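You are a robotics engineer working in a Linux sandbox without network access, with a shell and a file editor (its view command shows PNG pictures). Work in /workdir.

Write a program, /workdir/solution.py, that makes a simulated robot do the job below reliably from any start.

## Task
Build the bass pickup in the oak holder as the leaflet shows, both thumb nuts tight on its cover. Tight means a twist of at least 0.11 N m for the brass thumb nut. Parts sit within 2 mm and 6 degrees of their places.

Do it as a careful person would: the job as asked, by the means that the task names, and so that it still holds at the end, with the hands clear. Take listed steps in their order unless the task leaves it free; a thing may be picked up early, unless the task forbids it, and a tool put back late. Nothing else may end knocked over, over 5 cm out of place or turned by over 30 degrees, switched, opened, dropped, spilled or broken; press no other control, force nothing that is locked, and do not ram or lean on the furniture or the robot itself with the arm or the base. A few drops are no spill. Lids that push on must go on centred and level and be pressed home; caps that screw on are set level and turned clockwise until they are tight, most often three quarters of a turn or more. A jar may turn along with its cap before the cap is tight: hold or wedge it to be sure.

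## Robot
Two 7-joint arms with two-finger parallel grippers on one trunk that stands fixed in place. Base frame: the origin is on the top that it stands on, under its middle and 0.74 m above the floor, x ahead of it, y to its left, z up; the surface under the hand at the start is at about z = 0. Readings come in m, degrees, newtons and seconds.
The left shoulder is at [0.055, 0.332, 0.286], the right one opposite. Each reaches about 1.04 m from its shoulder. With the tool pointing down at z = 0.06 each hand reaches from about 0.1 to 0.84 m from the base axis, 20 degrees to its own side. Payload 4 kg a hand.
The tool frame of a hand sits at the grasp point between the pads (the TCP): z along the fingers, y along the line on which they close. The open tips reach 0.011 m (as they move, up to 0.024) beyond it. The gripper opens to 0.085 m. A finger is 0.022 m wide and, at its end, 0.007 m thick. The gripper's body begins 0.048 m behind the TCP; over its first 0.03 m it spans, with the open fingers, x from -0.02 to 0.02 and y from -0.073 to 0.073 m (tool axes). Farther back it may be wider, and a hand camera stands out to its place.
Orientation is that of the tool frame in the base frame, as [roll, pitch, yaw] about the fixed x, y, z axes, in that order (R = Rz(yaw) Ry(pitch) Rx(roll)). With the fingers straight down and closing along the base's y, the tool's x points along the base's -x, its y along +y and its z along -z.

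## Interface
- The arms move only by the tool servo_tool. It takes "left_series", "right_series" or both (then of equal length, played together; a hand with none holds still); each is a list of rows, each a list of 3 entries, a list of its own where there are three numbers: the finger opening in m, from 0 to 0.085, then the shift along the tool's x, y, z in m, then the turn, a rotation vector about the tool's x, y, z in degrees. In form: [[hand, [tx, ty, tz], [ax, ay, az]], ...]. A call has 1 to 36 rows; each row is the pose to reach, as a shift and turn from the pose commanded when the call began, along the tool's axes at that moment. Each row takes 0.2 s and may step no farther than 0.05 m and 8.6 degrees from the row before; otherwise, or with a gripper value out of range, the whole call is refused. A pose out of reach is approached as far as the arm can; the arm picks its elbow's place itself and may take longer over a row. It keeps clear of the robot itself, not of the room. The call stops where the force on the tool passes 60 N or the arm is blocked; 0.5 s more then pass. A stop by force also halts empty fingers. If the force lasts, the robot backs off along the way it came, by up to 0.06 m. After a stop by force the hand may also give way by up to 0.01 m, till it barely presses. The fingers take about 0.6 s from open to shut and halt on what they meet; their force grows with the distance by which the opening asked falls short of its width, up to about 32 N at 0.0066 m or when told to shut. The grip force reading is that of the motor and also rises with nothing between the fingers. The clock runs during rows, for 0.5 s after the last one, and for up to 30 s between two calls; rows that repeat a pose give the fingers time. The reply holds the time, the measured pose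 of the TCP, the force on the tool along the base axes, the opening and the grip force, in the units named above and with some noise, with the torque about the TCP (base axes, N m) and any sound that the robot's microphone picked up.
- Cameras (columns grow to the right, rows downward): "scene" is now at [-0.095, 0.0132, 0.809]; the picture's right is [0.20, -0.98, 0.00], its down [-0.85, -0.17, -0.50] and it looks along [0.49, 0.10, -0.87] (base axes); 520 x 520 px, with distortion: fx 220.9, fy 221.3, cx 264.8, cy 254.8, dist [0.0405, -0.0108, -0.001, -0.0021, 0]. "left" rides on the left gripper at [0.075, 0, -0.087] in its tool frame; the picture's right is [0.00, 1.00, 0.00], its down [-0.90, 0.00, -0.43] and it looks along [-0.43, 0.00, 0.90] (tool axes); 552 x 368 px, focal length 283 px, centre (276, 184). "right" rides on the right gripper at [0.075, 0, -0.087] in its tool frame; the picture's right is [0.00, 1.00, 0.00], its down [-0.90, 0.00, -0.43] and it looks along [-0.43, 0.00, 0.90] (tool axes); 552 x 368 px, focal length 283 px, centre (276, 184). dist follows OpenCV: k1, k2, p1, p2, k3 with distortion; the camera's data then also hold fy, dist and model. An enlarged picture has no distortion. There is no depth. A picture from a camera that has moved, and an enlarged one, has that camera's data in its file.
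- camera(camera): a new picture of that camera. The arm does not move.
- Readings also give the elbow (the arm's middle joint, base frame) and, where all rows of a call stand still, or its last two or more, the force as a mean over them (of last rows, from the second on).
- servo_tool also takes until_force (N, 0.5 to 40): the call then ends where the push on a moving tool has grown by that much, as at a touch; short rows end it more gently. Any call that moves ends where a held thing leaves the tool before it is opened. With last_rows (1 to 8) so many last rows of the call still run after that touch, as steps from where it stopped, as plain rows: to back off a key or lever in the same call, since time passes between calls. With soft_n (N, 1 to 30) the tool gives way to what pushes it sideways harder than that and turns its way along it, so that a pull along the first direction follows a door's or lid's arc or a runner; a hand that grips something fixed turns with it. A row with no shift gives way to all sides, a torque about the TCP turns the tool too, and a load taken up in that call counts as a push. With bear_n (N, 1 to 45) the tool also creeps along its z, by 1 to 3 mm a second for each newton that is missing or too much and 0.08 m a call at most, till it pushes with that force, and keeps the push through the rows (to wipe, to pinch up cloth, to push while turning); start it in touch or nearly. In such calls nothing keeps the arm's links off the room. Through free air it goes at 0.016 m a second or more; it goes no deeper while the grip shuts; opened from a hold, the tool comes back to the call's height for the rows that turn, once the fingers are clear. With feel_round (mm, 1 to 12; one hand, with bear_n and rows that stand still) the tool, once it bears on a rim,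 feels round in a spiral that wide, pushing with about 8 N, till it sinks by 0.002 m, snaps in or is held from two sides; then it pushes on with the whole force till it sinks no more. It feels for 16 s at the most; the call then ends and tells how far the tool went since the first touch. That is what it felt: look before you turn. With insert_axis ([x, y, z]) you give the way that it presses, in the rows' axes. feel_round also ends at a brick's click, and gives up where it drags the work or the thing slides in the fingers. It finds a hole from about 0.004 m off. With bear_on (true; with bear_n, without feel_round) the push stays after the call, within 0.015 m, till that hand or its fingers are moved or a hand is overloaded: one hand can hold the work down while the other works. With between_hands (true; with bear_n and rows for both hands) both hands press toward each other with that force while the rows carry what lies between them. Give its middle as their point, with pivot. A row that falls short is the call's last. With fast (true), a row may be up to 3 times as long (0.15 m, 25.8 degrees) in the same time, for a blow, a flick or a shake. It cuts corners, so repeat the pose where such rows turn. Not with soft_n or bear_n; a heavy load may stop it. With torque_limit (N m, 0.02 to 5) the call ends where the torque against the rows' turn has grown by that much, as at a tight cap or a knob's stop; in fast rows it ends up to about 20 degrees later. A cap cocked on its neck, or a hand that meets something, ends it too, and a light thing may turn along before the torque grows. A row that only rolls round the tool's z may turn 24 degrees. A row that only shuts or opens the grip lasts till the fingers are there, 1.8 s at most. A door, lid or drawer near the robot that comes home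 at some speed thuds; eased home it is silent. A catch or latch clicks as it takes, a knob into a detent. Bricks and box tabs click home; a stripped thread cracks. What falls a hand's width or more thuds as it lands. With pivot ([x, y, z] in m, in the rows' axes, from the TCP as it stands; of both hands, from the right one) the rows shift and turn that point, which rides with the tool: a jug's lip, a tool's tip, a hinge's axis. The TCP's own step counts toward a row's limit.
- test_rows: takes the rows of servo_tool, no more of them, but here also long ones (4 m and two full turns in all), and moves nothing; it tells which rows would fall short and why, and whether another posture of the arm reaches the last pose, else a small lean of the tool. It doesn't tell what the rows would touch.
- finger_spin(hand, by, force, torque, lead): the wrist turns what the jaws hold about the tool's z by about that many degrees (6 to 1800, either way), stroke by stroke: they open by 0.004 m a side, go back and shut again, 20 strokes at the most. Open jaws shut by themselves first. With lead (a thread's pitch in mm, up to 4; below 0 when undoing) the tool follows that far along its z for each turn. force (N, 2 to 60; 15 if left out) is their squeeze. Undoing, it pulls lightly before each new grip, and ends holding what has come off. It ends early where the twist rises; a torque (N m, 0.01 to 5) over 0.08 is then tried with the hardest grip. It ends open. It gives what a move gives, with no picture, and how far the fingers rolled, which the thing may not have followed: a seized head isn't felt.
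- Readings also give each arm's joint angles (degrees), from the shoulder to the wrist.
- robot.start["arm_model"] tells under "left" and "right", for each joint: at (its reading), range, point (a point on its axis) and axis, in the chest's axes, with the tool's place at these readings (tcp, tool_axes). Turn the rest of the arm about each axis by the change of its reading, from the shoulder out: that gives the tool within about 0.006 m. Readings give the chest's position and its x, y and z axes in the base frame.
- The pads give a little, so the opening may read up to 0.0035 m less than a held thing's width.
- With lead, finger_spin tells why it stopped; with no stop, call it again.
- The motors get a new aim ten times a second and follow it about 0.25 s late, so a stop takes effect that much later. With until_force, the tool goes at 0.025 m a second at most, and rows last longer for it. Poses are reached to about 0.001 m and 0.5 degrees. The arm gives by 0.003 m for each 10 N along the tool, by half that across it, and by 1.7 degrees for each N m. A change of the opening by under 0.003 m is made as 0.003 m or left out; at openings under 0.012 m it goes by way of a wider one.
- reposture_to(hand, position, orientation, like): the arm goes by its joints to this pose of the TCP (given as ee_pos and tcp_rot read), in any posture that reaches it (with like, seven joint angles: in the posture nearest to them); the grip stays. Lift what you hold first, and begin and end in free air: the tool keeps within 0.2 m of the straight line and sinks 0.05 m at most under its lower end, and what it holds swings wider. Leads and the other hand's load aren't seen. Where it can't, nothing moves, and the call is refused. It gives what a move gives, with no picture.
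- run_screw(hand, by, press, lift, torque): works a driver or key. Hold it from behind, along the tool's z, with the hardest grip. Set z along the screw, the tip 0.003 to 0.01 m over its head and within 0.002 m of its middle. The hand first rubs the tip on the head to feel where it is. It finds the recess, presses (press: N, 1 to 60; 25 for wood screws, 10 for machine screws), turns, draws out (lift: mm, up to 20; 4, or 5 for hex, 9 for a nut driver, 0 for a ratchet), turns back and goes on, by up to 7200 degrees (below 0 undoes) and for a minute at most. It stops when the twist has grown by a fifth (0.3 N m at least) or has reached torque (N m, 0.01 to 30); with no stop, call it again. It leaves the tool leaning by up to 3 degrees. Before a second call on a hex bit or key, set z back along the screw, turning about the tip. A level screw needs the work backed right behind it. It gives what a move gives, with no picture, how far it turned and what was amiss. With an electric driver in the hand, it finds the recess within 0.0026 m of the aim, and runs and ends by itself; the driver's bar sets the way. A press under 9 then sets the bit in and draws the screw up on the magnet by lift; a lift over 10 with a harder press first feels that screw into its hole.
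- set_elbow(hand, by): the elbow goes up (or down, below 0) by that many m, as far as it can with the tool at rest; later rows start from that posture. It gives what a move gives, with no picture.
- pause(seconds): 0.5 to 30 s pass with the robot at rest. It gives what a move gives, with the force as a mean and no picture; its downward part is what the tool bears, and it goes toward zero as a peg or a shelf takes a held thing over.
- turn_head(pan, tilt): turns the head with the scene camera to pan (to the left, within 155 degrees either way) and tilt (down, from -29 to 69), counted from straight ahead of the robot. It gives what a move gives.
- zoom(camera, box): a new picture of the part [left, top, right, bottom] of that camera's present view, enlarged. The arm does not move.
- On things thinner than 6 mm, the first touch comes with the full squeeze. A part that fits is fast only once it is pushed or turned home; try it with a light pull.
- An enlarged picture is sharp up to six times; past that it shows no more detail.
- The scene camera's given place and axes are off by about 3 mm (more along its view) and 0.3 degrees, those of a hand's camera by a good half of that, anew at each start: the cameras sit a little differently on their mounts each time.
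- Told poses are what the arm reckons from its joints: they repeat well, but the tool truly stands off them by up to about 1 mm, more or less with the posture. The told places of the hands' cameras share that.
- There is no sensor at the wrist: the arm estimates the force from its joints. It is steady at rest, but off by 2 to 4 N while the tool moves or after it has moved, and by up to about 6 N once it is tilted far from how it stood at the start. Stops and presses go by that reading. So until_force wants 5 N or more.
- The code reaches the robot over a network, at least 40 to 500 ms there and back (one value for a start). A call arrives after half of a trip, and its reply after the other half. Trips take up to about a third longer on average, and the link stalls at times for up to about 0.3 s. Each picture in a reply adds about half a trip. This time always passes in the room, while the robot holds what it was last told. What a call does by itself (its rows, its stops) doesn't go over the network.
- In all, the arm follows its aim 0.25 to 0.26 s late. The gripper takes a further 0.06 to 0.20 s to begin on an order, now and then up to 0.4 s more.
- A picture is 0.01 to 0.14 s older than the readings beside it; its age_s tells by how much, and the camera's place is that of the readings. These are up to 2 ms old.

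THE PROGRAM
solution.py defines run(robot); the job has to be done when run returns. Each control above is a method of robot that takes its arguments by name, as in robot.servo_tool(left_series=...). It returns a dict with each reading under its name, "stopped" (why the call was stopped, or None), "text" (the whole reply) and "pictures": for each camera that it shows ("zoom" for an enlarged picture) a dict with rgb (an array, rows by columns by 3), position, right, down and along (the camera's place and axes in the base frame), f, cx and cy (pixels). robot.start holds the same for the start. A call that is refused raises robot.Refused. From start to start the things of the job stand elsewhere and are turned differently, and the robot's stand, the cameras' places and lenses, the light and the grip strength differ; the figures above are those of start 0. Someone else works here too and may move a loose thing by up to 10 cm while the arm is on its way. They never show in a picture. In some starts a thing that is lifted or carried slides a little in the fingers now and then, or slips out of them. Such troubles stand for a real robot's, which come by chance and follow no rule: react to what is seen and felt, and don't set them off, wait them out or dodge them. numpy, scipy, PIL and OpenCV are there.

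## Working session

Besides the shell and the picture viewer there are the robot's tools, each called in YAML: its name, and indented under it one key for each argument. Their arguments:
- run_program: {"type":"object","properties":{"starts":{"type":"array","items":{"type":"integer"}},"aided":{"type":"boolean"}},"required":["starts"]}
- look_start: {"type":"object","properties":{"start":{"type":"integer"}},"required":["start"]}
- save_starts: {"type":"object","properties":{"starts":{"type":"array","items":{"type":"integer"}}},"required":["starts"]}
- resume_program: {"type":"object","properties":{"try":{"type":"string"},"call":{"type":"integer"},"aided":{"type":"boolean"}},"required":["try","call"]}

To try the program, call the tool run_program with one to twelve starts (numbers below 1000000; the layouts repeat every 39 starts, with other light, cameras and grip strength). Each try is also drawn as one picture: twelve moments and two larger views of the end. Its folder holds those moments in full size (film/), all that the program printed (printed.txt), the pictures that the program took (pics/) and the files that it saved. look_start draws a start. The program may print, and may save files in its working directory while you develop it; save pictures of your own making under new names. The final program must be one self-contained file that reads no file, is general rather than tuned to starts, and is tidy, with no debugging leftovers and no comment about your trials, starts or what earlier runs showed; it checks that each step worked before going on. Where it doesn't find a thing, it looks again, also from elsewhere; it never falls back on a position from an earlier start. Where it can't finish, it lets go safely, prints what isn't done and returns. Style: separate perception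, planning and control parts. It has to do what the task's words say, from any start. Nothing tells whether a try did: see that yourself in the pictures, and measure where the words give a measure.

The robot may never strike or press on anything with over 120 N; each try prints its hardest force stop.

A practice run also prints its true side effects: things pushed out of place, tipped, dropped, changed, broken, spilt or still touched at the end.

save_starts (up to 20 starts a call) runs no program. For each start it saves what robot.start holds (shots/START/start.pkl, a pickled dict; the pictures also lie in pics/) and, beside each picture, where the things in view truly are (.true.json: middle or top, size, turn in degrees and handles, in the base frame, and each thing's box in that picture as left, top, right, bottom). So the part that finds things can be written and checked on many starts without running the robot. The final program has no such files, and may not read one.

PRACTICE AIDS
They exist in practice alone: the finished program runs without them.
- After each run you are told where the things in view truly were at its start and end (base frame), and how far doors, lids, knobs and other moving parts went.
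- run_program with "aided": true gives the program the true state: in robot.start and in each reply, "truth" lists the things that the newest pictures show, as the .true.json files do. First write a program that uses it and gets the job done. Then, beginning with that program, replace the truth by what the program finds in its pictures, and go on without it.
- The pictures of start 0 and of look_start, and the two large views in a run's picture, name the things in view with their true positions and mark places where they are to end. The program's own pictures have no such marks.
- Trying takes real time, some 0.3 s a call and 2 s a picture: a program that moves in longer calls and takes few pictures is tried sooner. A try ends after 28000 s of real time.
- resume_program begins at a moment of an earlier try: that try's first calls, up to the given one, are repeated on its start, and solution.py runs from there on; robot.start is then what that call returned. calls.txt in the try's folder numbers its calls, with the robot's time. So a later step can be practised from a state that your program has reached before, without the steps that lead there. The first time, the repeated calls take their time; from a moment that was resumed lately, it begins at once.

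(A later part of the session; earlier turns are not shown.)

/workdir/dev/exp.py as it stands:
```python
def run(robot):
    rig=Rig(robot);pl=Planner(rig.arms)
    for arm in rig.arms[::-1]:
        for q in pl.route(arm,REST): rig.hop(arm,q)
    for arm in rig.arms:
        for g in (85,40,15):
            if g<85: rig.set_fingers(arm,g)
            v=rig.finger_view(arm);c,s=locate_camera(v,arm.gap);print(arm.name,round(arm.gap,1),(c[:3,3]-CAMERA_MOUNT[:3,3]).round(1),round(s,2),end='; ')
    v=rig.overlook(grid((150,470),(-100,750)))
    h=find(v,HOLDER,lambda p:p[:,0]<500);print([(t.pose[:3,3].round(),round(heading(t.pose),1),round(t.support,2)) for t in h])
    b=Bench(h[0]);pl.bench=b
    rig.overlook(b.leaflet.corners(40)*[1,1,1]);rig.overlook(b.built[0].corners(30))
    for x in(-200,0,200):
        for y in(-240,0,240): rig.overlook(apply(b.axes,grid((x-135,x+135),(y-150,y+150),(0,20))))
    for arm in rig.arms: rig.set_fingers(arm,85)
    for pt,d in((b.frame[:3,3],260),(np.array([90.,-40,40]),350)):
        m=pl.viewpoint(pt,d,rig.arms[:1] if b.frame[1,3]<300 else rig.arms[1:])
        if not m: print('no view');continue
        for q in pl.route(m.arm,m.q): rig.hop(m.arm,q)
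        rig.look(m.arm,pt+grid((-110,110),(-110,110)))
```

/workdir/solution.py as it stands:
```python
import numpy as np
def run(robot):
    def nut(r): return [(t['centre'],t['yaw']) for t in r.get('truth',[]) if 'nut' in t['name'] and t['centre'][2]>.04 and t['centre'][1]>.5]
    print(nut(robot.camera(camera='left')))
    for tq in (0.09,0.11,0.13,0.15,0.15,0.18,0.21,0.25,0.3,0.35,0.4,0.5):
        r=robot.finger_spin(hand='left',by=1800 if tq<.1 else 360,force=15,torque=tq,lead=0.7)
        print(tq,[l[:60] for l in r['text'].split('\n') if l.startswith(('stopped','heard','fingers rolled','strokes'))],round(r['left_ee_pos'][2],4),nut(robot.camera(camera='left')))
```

```bash
cd /workdir; ls; ls src dev runs | head -120; wc -l src/*.py; cat dev/build.sh
```

```text
__pycache__
dev
pics
runs
shots
solution.py
src
start0
dev:
base.py
build.sh
calls.py
ed.py
evalfind.py
exp.py
hops.py
lg.sh
lib.py
load.py
meas.py
polefeat.py
poleset.py
rec.py
refine.py
refine0.py
seemiss.py
sheet.py
show.py
survey0.py
t_survey.py
trace.py
why.py

runs:
003_start0
004_start0
005_start0
006_start0
007_start0
008_start0
009_start0
009_start1
009_start2
009_start3
010_start1
010_start2
011_start0
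011_start16
011_start2
011_start27
011_start4
011_start5
012_start1
012_start10
012_start11
012_start12
012_start13
012_start14
012_start15
012_start3
012_start6
012_start7
012_start8
012_start9
013_start0
013_start19
013_start20
013_start25
013_start27
013_start6
014_start0
014_start1
014_start3
014_start4
015_start0
015_start1
015_start3
015_start4
015_start5
015_start7
016_start4

src:
10_geometry.py
20_drawings.py
30_perception.py
31_finding.py
40_kinematics.py
41_planner.py
50_control.py
60_job.py
  181 src/10_geometry.py
  187 src/20_drawings.py
  181 src/30_perception.py
  301 src/31_finding.py
  267 src/40_kinematics.py
  245 src/41_planner.py
  127 src/50_control.py
  288 src/60_job.py
 1777 total
#!/bin/bash
# build.sh [final | dev | exp]
cd /workdir
case "$1" in
 final) cat src/*.py > solution.py;;
 exp) cat src/[1-5]*.py dev/exp.py dev/rec.py > solution.py;;
 *) cat src/*.py dev/trace.py dev/rec.py > solution.py;;
esac
python3 -m py_compile solution.py && wc -l solution.py
```

```bash
cd /workdir; cat src/10_geometry.py src/20_drawings.py
```

```text
"""Builds the bass pickup in its oak holder, in the order of the leaflet.

Lengths are millimetres and angles degrees; metres appear only where the robot is spoken to.
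Poses are 4 x 4 matrices. The file has these parts:

    geometry and drawings   shapes of the parts, the hand and the bench
    perception              finding things in pictures and measuring their poses
    planning                kinematics, clearance, routes and grasps
    control                 calls to the robot
    the job                 the steps of the leaflet, each with its checks
"""
import contextlib
import itertools
import random
from dataclasses import dataclass, replace
from functools import cached_property

import cv2
import numpy as np
from scipy import ndimage
from scipy.spatial.transform import Rotation

# ======================================================================================
# Geometry
# ======================================================================================


def shift(x=0.0, y=0.0, z=0.0):
    pose = np.eye(4)
    pose[:3, 3] = x, y, z
    return pose


def turn(x=0.0, y=0.0, z=0.0):
    """The pose that is turned by a rotation vector."""
    pose = np.eye(4)
    pose[:3, :3] = cv2.Rodrigues(np.radians([x, y, z]))[0]
    return pose


def twisted(twist):
    """The pose for three shifts and three turns."""
    return shift(*twist[:3]) @ turn(*twist[3:])


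def inverse(pose):
    return np.linalg.inv(pose)


def apply(pose, points):
    return np.asarray(points, float) @ pose[:3, :3].T + pose[:3, 3]


def rotation_vector(pose):
    return Rotation.from_matrix(pose[..., :3, :3]).as_rotvec(degrees=True)


def heading(pose):
    """The direction of the pose's x axis, seen from above."""
    return np.degrees(np.arctan2(pose[1, 0], pose[0, 0]))


def apart(a, b):
    """The level distance between two poses."""
    return np.hypot(*(a[:2, 3] - b[:2, 3]))


def raised(pose, height):
    return shift(z=height) @ pose


def angle_between(a, b):
    return norm(rotation_vector(inverse(a) @ b))


def norm(vectors):
    return np.linalg.norm(vectors, axis=-1)


def unit(vectors):
    return vectors / np.maximum(norm(vectors), 1e-9)[..., None]


def wrap(angle, period=360.0):
    return (angle + period / 2) % period - period / 2


def middles(count):
    """The middles of so many equal parts of the span from 0 to 1."""
    return (np.arange(count) + 0.5) / max(count, 1)


def grid(xs=(0,), ys=(0,), zs=(0,)):
    return np.stack(np.meshgrid(xs, ys, zs, indexing='ij'), -1).reshape(-1, 3).astype(float)


def about(reach, step):
    """Values from -reach to reach, with zero among them."""
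    return step * np.arange(-(reach // step), reach // step + 1)


@dataclass
class Solid:
    """A block whose upright edges are rounded; rounded all the way it is a cylinder."""
    pose: np.ndarray
    half: np.ndarray
    radius: float = 0.0

    def moved(self, pose):
        return Solid(pose @ self.pose, self.half, self.radius)

    def corners(self):
        return apply(self.pose, self.half * list(itertools.product((-1, 1), repeat=3)))

    def bends(self):
        """The centres of the four rounded corners, as complex numbers."""
        x, y = self.half[:2] - self.radius
        return np.array([x + 1j * y, -x + 1j * y, -x - 1j * y, x - 1j * y])

    def placed(self, spots, heights, ways):
        """Edge samples (n, 2, 3), each a point and a direction, for every spot at every height."""
        edges = np.zeros((len(heights), len(spots), 2, 3))
        edges[:, :, 0, 0], edges[:, :, 0, 1], edges[:, :, 0, 2] = spots.real, spots.imag, np.c_[heights]
        edges[:, :, 1] = ways
        edges = edges.reshape(-1, 2, 3) @ self.pose[:3, :3].T
        edges[:, 0] += self.pose[:3, 3]
        return edges

    def rims(self):
        """Samples of the outlines of the top and of the underside."""
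        spots, ways, bends = [], [], self.bends()
        for k, (a, b) in enumerate(zip(bends, np.roll(bends, -1))):
            arc = 1j ** (k + middles(round(np.sqrt(3 * self.radius))))
            side = middles(round(abs(b - a) / 3))
            spots += [a + self.radius * arc, a + (b - a) * side + self.radius * 1j ** (k + 1)]
            ways += [1j * arc, np.full(len(side), 1j ** (k + 2))]
        ways = np.concatenate(ways)
        return self.placed(np.concatenate(spots), self.half[2] * np.array([-1, 1]), np.c_[ways.real, ways.imag, 0 * ways.real])

    def uprights(self, eye):
        """Samples of the upright edges, or of the outlines of the rounded corners as seen from the eye."""
        spots = self.bends()
        if self.radius:
            toward = complex(*((eye - self.pose[:3, 3]) @ self.pose[:3, :2])) - spots
            outward = np.outer((-1j, 1j), toward / abs(toward))
            spots = (spots + self.radius * outward)[np.angle(outward) // (np.pi / 2) % 4 == np.arange(4)]
        return self.placed(spots, self.half[2] * (2 * middles(int(self.half[2] / 1.2)) - 1), (0, 0, 1))


def block(xs, ys, zs, radius=0.0):
    spans = np.array([xs, ys, zs], float)
    return Solid(shift(*spans.mean(1)), np.ptp(spans, axis=1) / 2, radius)


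def slab(length, width, zs, radius=0.0):
    return block((-length / 2, length / 2), (-width / 2, width / 2), zs, radius)


def cylinder(x, y, zs, radius):
    return block((x - radius, x + radius), (y - radius, y + radius), zs, radius)


def distances(points, solids):
    """Signed distances from points (..., 3) to each of the solids, as (..., solids)."""
    poses = np.array([s.pose for s in solids], 'f4')
    radius = np.array([s.radius for s in solids], 'f4')
    half = np.array([s.half for s in solids], 'f4')
    points = np.asarray(points, 'f4')
    x, y, z = (abs(points @ poses[:, :3, i].T - (poses[:, :3, i] * poses[:, :3, 3]).sum(1)) - half[:, i]
               for i in range(3))

    def corner(a, b):
        return np.sqrt(np.maximum(a, 0) ** 2 + np.maximum(b, 0) ** 2) + np.minimum(np.maximum(a, b), 0)

    return corner(corner(x + radius, y + radius) - radius, z)


def between_poses(a, b, share):
    pose = a @ turn(*rotation_vector(inverse(a) @ b) * share)
    pose[:3, 3] = a[:3, 3] + share * (b[:3, 3] - a[:3, 3])
    return pose
# ======================================================================================
# Drawings: the hand, the parts and the bench
# ======================================================================================

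WIDE_OPEN = 85.0
CAMERA_MOUNT = shift(75, 0, -87) @ turn(y=-25.5) @ turn(z=90)


def finger_reach(gap):
    """How far the fingertips stand beyond the tool point."""
    return float(np.interp(gap, [0, 15, 25, 40, 55, 70, 85], [24.1, 24.3, 23.8, 22.6, 19.9, 16.1, 10.8]))


def finger_pads(gap, thickness=7.0):
    tip = finger_reach(gap) - 0.3
    return [block((-10.9, 10.9), (side * gap / 2, side * (gap / 2 + thickness)), (tip - 37.2, tip)) for side in (-1, 1)]


def hand_balls(gap):
    """Balls (x, y, z, radius) that wrap the hand, in the tool frame."""
    tip, pad = finger_reach(gap), gap / 2
    finger = [(x, pad + y, tip, 0) for x in (-11, 11) for y in (0, 7)]
    finger += [(x, pad + 3.5, tip - 3.5, 3.5) for x in (-7, 0, 7)]
    finger += [(x, pad + 7, tip - back, 7) for x in (-5, 5) for back in (12, 22, 32)]
    finger += [(0, y, z, r) for y, z, r in np.linspace((pad + 14, tip - 44, 15), (max(50, pad + 14), -64, 20), 3)]
    body = [(0, y, -69, 21) for y in (-25, 0, 25)] + [(0, 0, z, 40) for z in (-105, -140, -180)]
    body += [(80, 0, -98, 27), (48, 0, -105, 20), (-35, 0, -99, 24)] + [(57, y, -151, 21) for y in (-29, 0, 29)]
    return np.vstack([finger, np.multiply(finger, [1, -1, 1, 1]), body])


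class Shape:
    """A rigid body made of solids and holes; x runs along it and z up from its underside.
    Its crispness tells how well its edges stand out in a picture."""

    def __init__(self, name, solids, holes=(), crispness=1.0):
        self.name, self.solids, self.holes, self.crispness = name, list(solids), list(holes), crispness
        corners = np.vstack([solid.corners() for solid in self.solids])
        self.length, self.width, self.height = np.ptp(corners, axis=0)
        self.round = abs(self.length - self.width) < 0.1
        rims = np.vstack([solid.rims() for solid in self.solids])
        self.rims = np.vstack([rims[self.creased(rims)]] + [hole.rims() for hole in self.holes])

    def creased(self, edges):
        """Which edges are neither buried nor flush with a face."""
        first = unit(np.cross(edges[:, 1], [0.02, 0.01, 1]))
        angles = np.radians(np.arange(22.5, 360, 45))[:, None, None]
        ring = edges[:, 0] + 0.4 * (np.cos(angles) * first + np.sin(angles) * np.cross(edges[:, 1], first))
        return (distances(ring, self.solids).min(-1) < 0).sum(0) % 4 > 0

    def edges(self, eye):
        """Points and directions (n, 2, 3) of the rims, and of the outlines as seen from the eye."""
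        return np.vstack([self.rims] + [solid.uprights(eye) for solid in self.solids])


@dataclass(eq=False)
class Thing:
    shape: Shape
    pose: np.ndarray
    support: float = 1.0  # the share of its edges that was found in the picture

    @property
    def solids(self):
        return [solid.moved(self.pose) for solid in self.shape.solids]

    @property
    def middle(self):
        return apply(self.pose, [0, 0, self.shape.height / 2])

    @property
    def bottom(self):
        return self.corners()[:, 2].min()

    @property
    def lean(self):
        """The angle between its z axis and the vertical."""
        return np.degrees(np.arccos(min(1, abs(self.pose[2, 2]))))

    @property
    def askew(self):
        """Whether it rests neither on its underside nor, if it is round, on its side."""
        return self.lean > 3 and not (self.shape.round and self.lean > 87)

    def moved(self, pose):
        return Thing(self.shape, pose @ self.pose, self.support)

    def corners(self, margin=0.0):
        """The corners of the box round it, grown by a margin."""
        half = np.array([self.shape.length, self.shape.width, self.shape.height]) / 2
        return Solid(self.pose @ shift(z=half[2]), half + margin).corners()

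    def outline(self):
        """Points along its rims."""
        return apply(self.pose, self.shape.rims[:, 0])

    def tipped(self, x=0.0, y=0.0, z=0.0):
        """Its pose after a turn about its middle."""
        return shift(*self.middle) @ turn(x, y, z) @ shift(*-self.middle) @ self.pose


def solids_of(things):
    return [solid for thing in things for solid in thing.solids]


def joined(things, frame):
    """One thing, with the given frame, made of several."""
    moves = [(thing.shape, inverse(frame) @ thing.pose) for thing in things]
    solids = [solid.moved(move) for shape, move in moves for solid in shape.solids]
    holes = [hole.moved(move) for shape, move in moves for hole in shape.holes]
    return Thing(Shape('assembly', solids, holes), frame)


SIDES = (-1, 1)
ROW, PIN, STUD = 12.0, 46.0, 64.0  # places of the coils' rows, their pins and the studs, from the middle
POLE_PLACES = (-36.0, -18.0, 0.0, 18.0, 36.0)

SCREWS = [cylinder(end * 100.5, 0, (3, 5.5), 5) for end in SIDES]
HOLDER = Shape('holder', [slab(178.4, 75, (0, 16)), slab(221, 23, (0, 3))] + SCREWS
               + [block((end * 74.7, end * 89.2), (-37.5, 37.5), (16, 20.8)) for end in SIDES]
               + [block((end * 52.6, end * 74.7), (side * 27, side * 37.5), (16, 20.8))
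                  for end in SIDES for side in SIDES])
PLATE = Shape('base plate', [slab(147.6, 52, (0, 5)), slab(81, 7, (5, 7.2))]
              + [block((-40.5, 40.5), (side * 20.6, side * 22.7), (5, 7.2)) for side in SIDES]
              + [cylinder(end * PIN, side * ROW, (5, 23.5), 1.75) for end in SIDES for side in SIDES]
              + [cylinder(end * STUD, 0, (5, 37.5), 1.9) for end in SIDES])
MAGNET = Shape('magnet', [slab(86.8, 15, (0, 6.5))])
COIL = Shape('coil', [slab(102, 23, (0, 1.5), 6.5), slab(99, 20, (1.5, 12.5), 6), slab(102, 23, (12.5, 14), 6.5)],
             [cylinder(x, 0, (0, 14), 4.85) for x in POLE_PLACES]
             + [cylinder(end * PIN, 0, (0, 14), 2.1) for end in SIDES])
POLE = Shape('pole', [cylinder(0, 0, (1, 18), 4.7), cylinder(0, 0, (0, 19), 3.9)], crispness=0.6)
COVER = Shape('cover', [slab(107.7, 52.3, (0, 24), 3.2), slab(144.5, 17.8, (0, 24), 8.5)],
              [cylinder(x, side * ROW, (22, 24), 5.35) for x in POLE_PLACES for side in SIDES]
              + [cylinder(end * STUD, 0, (0, 24), 2.25) for end in SIDES])
NUT = Shape('thumb nut', [cylinder(0, 0, (0, 12), 7.75)], [cylinder(0, 0, (0, 12), 2.25)])
KIT = {PLATE: 1, COVER: 1, COIL: 2, MAGNET: 2, NUT: 2, POLE: 10}

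POLE_BLOCK = Shape('pole block', [slab(152, 68, (0, 11))],
                   [cylinder(30 * k, side * 17, (0, 11), 5) for k in range(-2, 3) for side in SIDES])
LEAFLET_LEAN = shift(z=5.6) @ turn(x=-59)
LEAFLET = Shape('leaflet', [block((-210, 210), (-300, 0), (-1, 0)).moved(LEAFLET_LEAN)])
LEAFLET_STAND = block((-213, 213), (-304, 8), (-150, 3)).moved(LEAFLET_LEAN)

# The work place round the holder, x away from the robot and y to its left.
FAR = 3000.0
POLE_BLOCK_PLACE = shift(-75, 215) @ turn(z=90)
LEAFLET_PLACE = shift(186, 0) @ turn(z=90)
WORK_AREA = block((-385, 350), (-385, 362), (-FAR, FAR))
WALLS = [block((-FAR, FAR), (362, FAR), (-FAR, FAR)), block((380, FAR), (-FAR, FAR), (-FAR, FAR))]
NEXT_PLACE = [block((-135, 400), (-FAR, -385), (0, 130)), block((-200, 400), (-FAR, -530), (0, 215)),
              block((160, 400), (-FAR, -420), (0, 295))]

# What stands round the robot, in its base frame.
POST_FOOT = [cylinder(0, 0, (0, 85), 52), block((0, 75), (-28, 28), (85, 108))]
HEAD_POST = POST_FOOT + [block((-220, 22), (-28, 28), (0, 700)), block((-220, 0), (-70, 70), (700, 900))]
ROOM = [block((-FAR, FAR), (-FAR, FAR), (1200, FAR)), block((-FAR, -650), (-FAR, FAR), (-FAR, FAR))]


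def layer(top):
    return slab(2 * FAR, 2 * FAR, (-FAR, top))


@dataclass(eq=False)
class Seat:
    """A place in the pickup, given in the frame of the part that forms it."""
    name: str
    shape: Shape
    host: 'Seat'
    place: np.ndarray
    entry: float  # the height above its place at which the part first needs to be in line
    drop: float  # the height from which it may be let go
    pose: np.ndarray = None  # where the part was seen to sit, in the holder's frame


def leaflet_steps():
    """The seats in the order of the leaflet, after the holder's own. The holder's y points to the robot."""
    holder = Seat('holder', HOLDER, None, np.eye(4), 0, 0, np.eye(4))
    plate = Seat('base plate', PLATE, holder, shift(z=16), 4.8, 0.5)
    rows = {'far': -ROW, 'near': ROW}
    magnets = [Seat(f'{row} magnet', MAGNET, plate, shift(0, y, 5), 20, 1.0) for row, y in rows.items()]
    coils = {row: Seat(f'{row} coil', COIL, plate, shift(0, y, 11.5), 12.5, 8.0) for row, y in rows.items()}
    poles = [Seat(f'{row} pole {k + 1}', POLE, coil, shift(x), 14, 5.5)
             for row, coil in coils.items() for k, x in enumerate(POLE_PLACES)]
    cover = Seat('cover', COVER, plate, shift(z=5), 33, 2.0)
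    nuts = [Seat(f'{end} thumb nut', NUT, plate, shift(x, 0, 29), 9, 4.5)
            for end, x in (('right', -STUD), ('left', STUD))]
    return [holder, plate, *magnets, *coils.values(), *poles, cover, *nuts]
```

```bash
cd /workdir; cat src/30_perception.py
```

```text
# ======================================================================================
# Perception: pictures, and the fitting of drawings to their edges
# ======================================================================================

SIGHT_STEPS = np.geomspace(0.8, 80, 12)  # distances from an edge at which its line of sight is tested


def camera_pose(picture):
    pose = shift(*np.multiply(picture['position'], 1000))
    pose[:3, :3] = Rotation.from_matrix(np.transpose([picture[axis] for axis in ('right', 'down', 'along')])).as_matrix()
    return pose


def blurred(image, sigma):
    return cv2.GaussianBlur(image.astype('f4'), (0, 0), sigma)


def sample(image, uv):
    """The image at pixel places (rows, columns, 2); zero outside it."""
    return cv2.remap(image, (uv - 0.5).astype('f4'), None, cv2.INTER_LINEAR)


class View:
    """A picture without distortion, its camera, its edges and the mask of what may be used of it."""

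    def __init__(self, picture, pose):
        self.pose, self.eye = pose, pose[:3, 3]
        self.focal, self.centre = picture['f'], np.array([picture['cx'], picture['cy']])
        self.rgb = picture['rgb']
        light = blurred((self.rgb.astype('f4') / 255) ** 2.2, 1.0)  # in linear light, blur does not shift an edge
        smooth = np.dstack([light.mean(2), 1.8 * (light[..., 0] - light[..., 2])])
        dx, dy = cv2.Sobel(smooth, -1, 1, 0), cv2.Sobel(smooth, -1, 0, 1)
        # Edges as vectors at twice their angle, so that it does not matter which side is the darker one.
        self.tensor = blurred(np.dstack([(dx * dx - dy * dy).sum(2), 2 * (dx * dy).sum(2)]), 0.7)
        energy, glow = norm(self.tensor), blurred(smooth[..., 0] + 0.01, 3) ** 1.4
        self.grain = 5 * glow * np.percentile(energy / glow, 40) + 1e-9
        crest = np.maximum(energy - blurred(energy, 3), 0)  # leaves out the soft edges of shadows
        self.field = unit(self.tensor) * (crest / (energy + self.grain))[..., None]
        self.usable = np.pad(np.ones(np.subtract(self.rgb.shape[:2], 6), 'u1'), 3)

    @cached_property
    def tints(self):
        """Brightness, warmth and redness of each pixel, as logarithms of their ratios to the bench's."""
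        red, green, blue = cv2.split(np.log(blurred(self.rgb, 1.2) + 10))
        tints = np.dstack([green, red - blue, red - green])
        grey = tints[::3, ::3][(abs(red - blue - 0.07) + (green < np.median(green) - 0.5))[::3, ::3] < 0.2]
        return tints - np.median(grey, 0) if len(grey) else tints

    def project(self, points):
        local = (points - self.eye) @ self.pose[:3, :3]
        return self.centre + self.focal * local[..., :2] / np.maximum(local[..., 2:], 1)

    def rays(self, uv):
        return unit(np.insert((uv - self.centre) / self.focal, 2, 1, axis=-1) @ self.pose[:3, :3].T)

    def on_level(self, uv, z):
        """Where the rays through these pixels reach a height."""
        rays = self.rays(uv)
        return self.eye + rays * (z - self.eye[2]) / np.minimum(rays[..., 2:], -0.05)

    def scale(self, point):
        """Pixels to the millimetre near a point."""
        return self.focal / max((point - self.eye) @ self.pose[:3, 2], 30)

    def bench_scale(self):
        return self.scale(self.on_level(np.array(self.usable.shape[::-1]) / 2, 10))

    def shows(self, points):
        return sample(self.usable, self.project(points)[None])[0] > 0 if len(points) else np.zeros(0, bool)

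    def mask_balls(self, centres, radii):
        rows, columns = self.usable.shape
        rays = self.rays(np.stack(np.meshgrid(np.arange(2, columns, 4), np.arange(2, rows, 4)), -1))
        tangents = ((centres - self.eye) ** 2).sum(1) - radii ** 2
        outside = tangents > 400
        free = (rays @ (centres[outside] - self.eye).T < np.sqrt(tangents[outside])).all(-1)
        self.usable &= cv2.resize(free.astype('u1'), (columns, rows))

    def beside(self, solids):
        """The mask of the pixels that these solids leave free."""
        free = np.ones_like(self.usable)
        for solid in solids:
            outline = cv2.convexHull(self.project(solid.corners()).clip(-2e4, 2e4).astype('i4'))
            cv2.fillConvexPoly(free, outline, 0)
            cv2.polylines(free, [outline], True, 0, 5)
        return free

    def mask_edges(self, thing, blockers=()):
        """Leaves out the edges that this thing accounts for, but not those of others that lie across it."""
        edges = self.edges(thing.shape, thing.pose, blockers)
        if len(edges):
            reach = 1 + 0.5 * self.scale(thing.middle)
            edges = edges[self.crossings(*self.trace(thing.pose, edges), reach)[1].max(1) > 0.5]
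        ends = self.project(apply(thing.pose, edges[:, :1] + np.array([[-1.7], [1.7]]) * edges[:, 1:]))
        cv2.polylines(self.usable, list(ends.astype('i4')), False, 0, int(3 + self.scale(thing.middle)))

    def edges(self, shape, pose, blockers=()):
        """The edge samples of a shape, in its own frame, that are neither hidden nor seen end on."""
        back = inverse(pose)
        eye = apply(back, self.eye)
        edges = shape.edges(eye)
        sight = unit(eye - edges[:, 0])
        path = edges[:, 0] + SIGHT_STEPS[:, None, None] * sight
        clear = distances(path, shape.solids + [solid.moved(back) for solid in blockers]).min((0, 2)) > -0.15
        return edges[clear & (abs((sight * edges[:, 1]).sum(1)) < 0.95)]

    def trace(self, pose, edges):
        """Pixels of edge samples, their normals in the picture, and these at twice the angle."""
        uv = self.project(apply(pose, edges[:, 0]))
        x, y = unit(self.project(apply(pose, edges[:, 0] + 0.1 * edges[:, 1])) - uv).T
        return uv, np.c_[y, -x], np.c_[y * y - x * x, -2 * x * y]

    def crossings(self, uv, normals, doubled, reach):
        """Offsets and strengths of the picture's edges that run alongside the samples."""
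        steps = about(reach + 1.5, 0.75)
        tensor = sample(self.tensor, uv[:, None] + steps[:, None] * normals[:, None])
        along = np.maximum((tensor * doubled[:, None]).sum(-1), 0)
        before, at, after = (np.sqrt(along[:, k:len(steps) - 2 + k]) for k in range(3))
        offsets = steps[1:-1] + 0.375 * (before - after) / np.minimum(before - 2 * at + after, -1e-9)
        peak = (at > before) & (at >= after)
        return np.where(peak, offsets, 0), peak * (along / (norm(tensor) + sample(self.grain, uv[:, None]) + 1e-9))[:, 1:-1]


def scan(view, shape, poses, shifts, step, blockers=()):
    """Tries each pose at each shift, a step apart, and gives the one that best suits the picture's edges."""
    blur = max(0.7, 0.45 * step * view.scale(poses[0][:3, 3]))
    span = view.project(Thing(shape, poses[0]).middle + shifts)
    margin = 0.7 * (shape.length + shape.height) * view.scale(poses[0][:3, 3]) + 3 * blur
    (left, top), (right, bottom) = np.clip([span.min(0) - margin, span.max(0) + margin], 0, None).astype(int)
    window = np.s_[top:bottom, left:right]
    if not view.usable[window].any():
        return poses[len(poses) // 2]
    field = blurred(view.field[window] * view.usable[window][..., None], blur)
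    scores = np.zeros((len(poses), len(shifts)))
    for score, pose in zip(scores, poses):
        edges = view.edges(shape, pose, blockers)
        edges = edges[(middles(min(len(edges), 90)) * len(edges)).astype(int)]
        if len(edges):
            doubled = view.trace(pose, edges)[2]
            places = view.project(apply(pose, edges[:, 0]) + shifts[:, None]) - (left, top)
            weights = (((1 + doubled @ doubled.T) / 2) ** 4).sum(1) ** -0.6  # edges in a rare direction count more
            score[:] = np.einsum('ijk,jk,j->i', sample(field, places), doubled, weights) / weights.sum()
    which, where = np.unravel_index(scores.argmax(), scores.shape)
    return shift(*shifts[where]) @ poses[which]


def all_round(matches, doubled):
    """The mean match of some edges, marked down if those that run in one direction match badly."""
    angles = np.radians(np.arange(0, 360, 45))
    alike = ((1 + doubled @ [np.cos(angles), np.sin(angles)]) / 2) ** 4
    worst = ((matches @ alike + 0.5 * matches.mean()) / (alike.sum(0) + 0.5)).min()
    return np.sqrt(worst * matches.mean())


def fit(view, shape, pose, spread, reach, blockers=(), least=0.6):
    """The thing moved onto the picture's edges that lie within reach. The spread tells how far it may be
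    off, as shifts along and turns about its own axes; its support suffers if under the least share of it shows."""
    scale = view.scale(pose[:3, 3])
    fine, noise = max(0.7, 0.2 * scale), max(1.0, 0.3 * scale)
    prior = np.diag(1 / np.maximum(spread, 1e-3) ** 2)
    twist, unhidden = np.zeros(6), view.edges(shape, pose, blockers)
    for wide in np.geomspace(max(reach * scale, 3 * fine), 3 * fine, 3):
        now = pose @ twisted(twist)
        edges = unhidden[view.shows(apply(now, unhidden[:, 0]))]
        if len(edges) < 12:
            return Thing(shape, pose, 0.0)
        uv, normals, doubled = view.trace(now, edges)
        offsets, strengths = view.crossings(uv, normals, doubled, wide)
        slopes = np.transpose([((view.project(apply(pose @ twisted(twist + nudge), edges[:, 0])) - uv) * normals).sum(1)
                               for nudge in 0.1 * np.eye(6)]) / 0.1
        step = np.zeros(6)
        for width in np.geomspace(wide / 2, max(wide / 5, fine), 5):
            match = strengths * np.exp(-0.5 * ((offsets - (slopes @ step)[:, None]) / width) ** 2)
            weights = match / (match.sum(1, keepdims=True) + 0.3) / noise ** 2
            step = np.linalg.solve(slopes.T * weights.sum(1) @ slopes + prior,
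                                   slopes.T @ (weights * offsets).sum(1) - prior @ twist)
        twist += step
    shown = min(1, len(edges) / (least * len(unhidden)))
    return Thing(shape, pose @ twisted(twist), shown * all_round(match.max(1), doubled) / shape.crispness)
```

```bash
cd /workdir; cat src/31_finding.py
```

```text
# ======================================================================================
# Perception: finding things, and keeping track of the bench
# ======================================================================================

# Least and greatest brightness, warmth (red over blue) and redness (red over green), against the bench.
TINTS = {HOLDER: ((-1.2, 0.35, 0.14), (0.3, 0.9, 0.36)),
         PLATE: ((-1.7, 0.25, 0.2), (0.3, 1.2, 0.8)),
         COVER: ((-3.0, -0.2, -0.1), (-0.3, 0.1, 0.08)),
         COIL: ((-0.6, 0.1, -0.02), (0.9, 0.42, 0.14)),
         MAGNET: ((-1.5, -0.3, -0.1), (0.1, -0.03, 0.04)),
         NUT: ((-1.2, 0.72, 0.08), (0.8, 1.8, 0.33)),
         POLE: ((-0.75, -0.25, -0.12), (2.5, 0.25, 0.12))}
SURE = 0.42  # the support from which a thing counts as seen
PLAIN = 0.6  # the support from which no other explanation is sought


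def attitudes(shape):
    """The ways in which a thing rests on a level surface, the usual one first."""
    on_side = shift(z=shape.width / 2) @ turn(y=90) @ shift(z=-shape.height / 2)
    return [np.eye(4), on_side] if shape.round else [np.eye(4)]


def tinted(view, shape):
    return cv2.inRange(view.tints, *TINTS[shape]) // 255


def settle(view, thing, reach, turning=0.0, blockers=()):
    """Measures a thing whose place is known to within a reach and a turn."""
    step = max(0.8, reach / 8)
    poses = [thing.tipped(z=angle) for angle in about(turning, np.degrees(3 * step / max(thing.shape.length, 20)))]
    pose = scan(view, thing.shape, poses, grid(about(reach, step), about(reach, step)), step, blockers)
    upright = abs(pose[2, :3]) > 0.7
    spread = np.r_[np.where(upright, 0.2, 5), 5 * upright]
    return fit(view, thing.shape, pose, spread.clip(2) if thing.askew else spread, 1.5 * step, blockers)


def unsettle(view, thing):
    """Measures a thing that may lean on others, starting from a level pose that looks roughly alike."""
    across = thing.pose[:3, 1]
    along = np.cross(across, (0, 0, 1))
    pitches, rolls = (about(36, 12), about(36, 12)) if thing.shape.round else (about(30, 6), about(30, 15))
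    poses = [thing.tipped(*pitch * across + roll * along) for pitch in pitches for roll in rolls]
    pose = scan(view, thing.shape, poses, grid(about(6, 1.5), about(6, 1.5)), 1.5)
    depth = 1.5 if thing.shape.round else 6
    for reach in (3, 1.5):
        thing = fit(view, thing.shape, pose, [depth, depth, depth, 8, 6, 4], reach)
        pose = thing.pose
    return thing


def levels(view, pixel, rise, solids):
    """The heights of the surfaces on which a thing whose middle shows near this pixel could rest."""
    solids = [solid for solid in solids if min(solid.half[:2]) > 3] + [layer(0)]
    tops = np.unique([solid.corners()[:, 2].max().round() for solid in solids])
    places = np.array([view.on_level(pixel, top + rise) for top in tops])
    borne = distances(places - [0, 0, rise + 1], solids).min(-1) < 3 * (tops > 0) - 0.5
    return tops[borne & (distances(places, solids).min(-1) > -3)]


def laid(view, shape, attitude, level, pixels):
    """The shape in an attitude and at a level, moved and turned to where it best suits a patch of pixels."""
    step = np.clip(shape.length / 25, 1.0, 4.0)
    spin = 6 if not shape.round else 180 if attitude[2, 2] > 0.9 else 12
    places = view.on_level(pixels, level + Thing(shape, attitude).middle[2])
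    places = np.unique((places / step).round(), axis=0) * step * [1, 1, 0]
    poses = [shift(*places.mean(0)[:2], level) @ turn(z=angle) @ attitude for angle in range(0, 180, spin)]
    pose = scan(view, shape, poses, places - places.mean(0), step)
    return settle(view, Thing(shape, pose), step, spin % 180 / 2)


def credit(view, thing, solids):
    """The support of a thing, less for an unlikely way of resting; none for a wrong colour or a cut into a solid."""
    shape = thing.shape
    gap = distances(thing.outline(), solids + [layer(-FAR / 2)]).min()
    if shape.round:
        spots = view.project(thing.middle + 0.3 * shape.width * grid(SIDES, SIDES, SIDES))
        if sample(tinted(view, shape).astype('f4'), spots[None]).mean() < 0.5:
            return 0.0
        if not thing.askew and distances([*thing.middle[:2], thing.bottom - 1], solids + [layer(0)]).min() > 1:
            return 0.0
    if min(gap, thing.bottom) < (-6 if thing.askew else -3):
        return 0.0
    propped = thing.askew or thing.bottom > 2
    return thing.support - 0.06 * (thing.lean > 3) - propped * (0.05 if gap < 3 else 0.3)


def explain(view, shape, pixels, solids, thorough):
    """The most credible thing of a shape at a patch of pixels, and its credit."""
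    def best(things):
        return max([(thing, credit(view, thing, solids)) for thing in things], key=lambda pair: pair[1], default=(None, 0))

    flat = [laid(view, shape, attitude, level, pixels) for attitude in attitudes(shape)
            for level in (levels(view, pixels.mean(0), Thing(shape, attitude).middle[2], solids) if shape.round else [0])]
    if not thorough or best(flat)[1] > PLAIN:
        return best(flat)
    if shape.round:
        starts = sorted((thing for thing in flat if thing.bottom > 10 and thing.support > 0.28), key=lambda thing: -thing.support)[:3]
    else:
        starts = [laid(view, shape, np.eye(4), level, pixels) for level in (8, 20, 32, 44)]
    return best(flat + [unsettle(view, thing) for thing in starts])


def patches(view, shape, free):
    """Patches of pixels that have the colour and roughly the size of the shape, the plainest first."""
    scale = view.bench_scale()
    alike = tinted(view, shape) * view.usable
    for _ in range(KIT.get(shape, 1) + 8):
        likeness = blurred(alike * free, 0.22 * min(shape.width, 30) * scale)
        if likeness.max() < 0.5:
            return
        labels, _ = ndimage.label(likeness > 0.3)
        patch = labels == labels.flat[likeness.argmax()]
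        before = free.sum()
        if 0.25 < patch.sum() / scale ** 2 / (shape.length * shape.width) < 15:
            yield np.argwhere(patch)[:, ::-1] + 0.5
        if free.sum() == before:
            alike[patch] = 0


import os
UNEX=float(os.environ.get('UNEX',.02));MARK=float(os.environ.get('MARK',.008))
def blobs(view, shape, free):
    """Discs of pixels round small spots that are lighter or darker than all round them, the plainest first.
    A steel part mirrors the bench; it shows only by its top, its gleam or its shadow."""
    scale = view.bench_scale()
    smooth = blurred(view.tints[..., 0], 3.2 * scale)
    xx, yy, xy = (cv2.Sobel(smooth, -1, *orders) for orders in ((2, 0), (0, 2), (1, 1)))
    marked = (abs(xx + yy) - np.hypot(xx - yy, 2 * xy)) * (3.2 * scale) ** 2 / 8
    peaks = (marked == ndimage.maximum_filter(marked, int(10 * scale))) & (marked > MARK) & (tinted(view, shape) > 0)
    unexplained = blurred(norm(view.field) * view.usable, 4 * scale)
    disc = grid(about(9 * scale, 0.7 * scale), about(9 * scale, 0.7 * scale))[:, :2]
    disc = disc[norm(disc) < 9 * scale]
    for row, column in sorted(np.argwhere(peaks & (unexplained > UNEX)), key=lambda at: -marked[at[0], at[1]])[:60]:
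        if free[row, column]:
            yield disc + (column + 0.5, row + 0.5)


def find(view, shape, within, known=(), thorough=False):
    """Things of one shape besides the known ones: likely parts of the picture are tried against its edges.
    A thorough search also allows for things that lean on others."""
    free = view.beside(solids_of(thing for thing in known if thing.shape is shape))
    found = []
    for pixels in (blobs if shape is POLE else patches)(view, shape, free):
        if within(view.on_level(pixels, shape.height / 2)).mean() > 0.5:
            thing, worth = explain(view, shape, pixels, solids_of([*known, *found]), thorough)
            if worth > SURE:
                found.append(thing)
                view.mask_edges(thing)
                free &= view.beside(thing.solids)
    return found


def locate_camera(view, gap):
    """The true place of a hand's camera in the tool frame, from a view of its fingers in that frame."""
    pads = Shape('rubber', finger_pads(gap, 1.5))
    pose = scan(view, pads, [np.eye(4)], grid(about(6, 0.75), about(6, 0.75), about(7.5, 0.75)), 0.75)
    seen = fit(view, pads, pose, [3, 3, 3, 0.03, 0.03, 0.1], 0.8)
    return inverse(seen.pose) @ view.pose, seen.support


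def measure_held(view, tool, held):
    """The held thing in the tool frame, measured afresh; it may have slid or tipped between the pads."""
    spread = [3, 0.5, 0.7, 0.4, 2, 0.4]
    seen = fit(view, held.shape, tool @ held.pose, spread, 1.5)
    return seen.moved(inverse(tool))


class Bench:
    """What is known of the work place, of the loose parts and of the pickup so far."""

    def __init__(self, holder):
        self.frame = shift(*holder.pose[:2, 3]) @ turn(z=heading(holder.pose) % 180)
        self.seats = leaflet_steps()
        self.pole_block = Thing(POLE_BLOCK, self.axes @ POLE_BLOCK_PLACE)
        self.leaflet = Thing(LEAFLET, self.axes @ LEAFLET_PLACE)
        self.loose = []
        self.cells = apply(self.axes, grid(np.arange(-320, 300, 20), np.arange(-360, 360, 20), [8]))
        self.doubt = self.within(self.cells) * 1.0  # how likely each cell is to hold a part that is not known

    @property
    def axes(self):
        """The frame of the work place: at the holder, x away from the robot and y to its left."""
        return shift(*self.frame[:2, 3]) @ turn(z=heading(self.frame) - 90)

    @property
    def built(self):
        return [Thing(seat.shape, self.frame @ seat.pose) for seat in self.seats if seat.pose is not None]

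    @property
    def things(self):
        return self.built + [self.pole_block] + self.loose

    @property
    def fixtures(self):
        """The tall things that the arms must keep away from."""
        around = [solid.moved(self.axes) for solid in WALLS + NEXT_PLACE]
        return around + [LEAFLET_STAND.moved(self.leaflet.pose)] + HEAD_POST + ROOM

    def target(self, seat):
        return self.frame @ seat.host.pose @ seat.place

    def within(self, points):
        """Which points lie over the part of the bench where parts can be."""
        points = points * [1, 1, 0] + [0, 0, 3]
        inside = distances(points, [WORK_AREA.moved(self.axes)])[:, 0] < 0
        return inside & (distances(points, self.fixtures).min(1) > -8)

    def follow(self, before):
        """Moves all that the head saw along with the holder, which it took to be at the frame given."""
        move = shift(*(self.frame - before)[:2, 3])
        self.cells = apply(move, self.cells)
        for thing in [self.pole_block, self.leaflet] + self.loose:
            thing.pose = move @ thing.pose

    def suspect(self, point):
        """A part has gone from here."""
        self.doubt += 3 * self.within(self.cells) * np.exp(-norm((self.cells - point)[:, :2]) / 70)

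    def likeliest(self):
        """The place at which a look is most likely to turn up a part that is not known."""
        nearness = np.exp(-(norm(self.cells[:, None] - self.cells) / 80) ** 2)
        best = (nearness @ self.doubt).argmax()
        self.doubt *= 1 - 0.7 * nearness[best]
        return self.cells[best]

    def observe(self, view):
        """Brings the loose parts up to date with a view."""
        view.usable &= view.beside([LEAFLET_STAND.moved(self.leaflet.pose)] + POST_FOOT)
        self.doubt[view.shows(self.cells)] *= 0.15
        expected = [thing for thing in self.loose if view.shows(thing.corners(3)).all()]
        pickup = joined(self.built, self.frame)
        known = self.built + [self.pole_block]
        for thing in (pickup, self.pole_block):
            seen = settle(view, thing, 5, 0) if view.shows(thing.outline()).any() else thing
            view.mask_edges(seen if seen.support > 0.15 else thing)
        view.usable &= view.beside([screw.moved(self.frame) for screw in SCREWS])
        for shape, count in KIT.items():
            if sum(thing.shape is shape for thing in known) < count:
                known += self.observe_shape(view, shape, known, expected)

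    def observe_shape(self, view, shape, known, expected):
        """Updates the loose parts of one shape, and gives them."""
        before = [thing for thing in self.loose if thing.shape is shape]
        elsewhere = [thing for thing in before if thing not in expected]
        thorough = len(elsewhere) + sum(thing.shape is shape for thing in known) < KIT[shape]
        later = [thing for thing in self.loose if thing not in known and thing.shape is not shape]
        fresh = find(view, shape, self.within, known + later, thorough)
        for thing in before:
            seen = self.counterpart(thing, fresh)
            if seen:
                fresh.remove(seen)
            elif view.shows(thing.outline()).any():
                seen = settle(view, thing, 6, 0 if shape.round else 4)
                view.mask_edges(seen if seen.support > 0.15 else thing)
            if seen and seen.support > (0.8 * SURE if thing in expected else thing.support):
                thing.pose, thing.support = seen.pose, seen.support
            elif thing in expected:
                self.loose.remove(thing)
                self.suspect(thing.middle)
        self.loose += fresh
        return [thing for thing in self.loose if thing.shape is shape]

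    @staticmethod
    def counterpart(thing, others):
        near = [other for other in others if other.shape is thing.shape
                and norm(other.middle - thing.middle) < max(9, 0.6 * thing.shape.width)]
        return min(near, key=lambda other: norm(other.middle - thing.middle), default=None)

    def register(self, view, reach=3.0):
        """Measures the pickup from where the hand is now, which takes up the arm's own error there."""
        pickup = joined(self.built, self.frame)
        rough = settle(view, Thing(pickup.shape, shift(*self.frame[:2, 3]) @ turn(z=heading(self.frame))), reach, reach / 4)
        seen = fit(view, pickup.shape, rough.pose, [2, 2, 0.3, 0.05, 0.05, 0.5], 1.0, least=0.15)
        if seen.support > 0.3:
            self.frame = seen.pose
        return seen.support > 0.3

    def remeasure(self, view, seat):
        """Measures where a seated part lies within its play."""
        others = solids_of(Thing(other.shape, self.frame @ other.pose)
                           for other in self.seats if other.pose is not None and other is not seat)
        seen = fit(view, seat.shape, self.target(seat), [0.3, 0.3, 0, 0, 0, 0.2], 1.0, others, least=0.3)
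        if seen.support > 0.25:
            seat.pose = inverse(self.frame) @ seen.pose

    def inspect(self, view, seat):
        """The part at a seat, measured with freedom to sit high or askew, and whether it shows where it should."""
        expected, blockers = Thing(seat.shape, self.target(seat)), solids_of(self.built)
        for thing in self.built if seat.shape.round else ():
            view.mask_edges(thing, expected.solids)
        spread = [0.3, 0.3, 3, 0.5, 0.5, 0] if seat.shape.round else [1.5, 1.5, 1, 1, 2, 1.5]
        pose = scan(view, seat.shape, [expected.pose], grid(zs=np.arange(-4, seat.entry + 2, 0.5)), 1.0, blockers)
        seen = fit(view, seat.shape, pose, spread, 1.0 if seat.shape.round else 2.0, blockers, least=0.4)
        error = norm(view.project(seen.corners()) - view.project(expected.corners())).max() / view.scale(expected.middle)
        return seen, seen.support > 0.3 and error < 1.6

    def accept(self, view, seat):
        seat.pose = seat.host.pose @ seat.place
        self.remeasure(view, seat)
```

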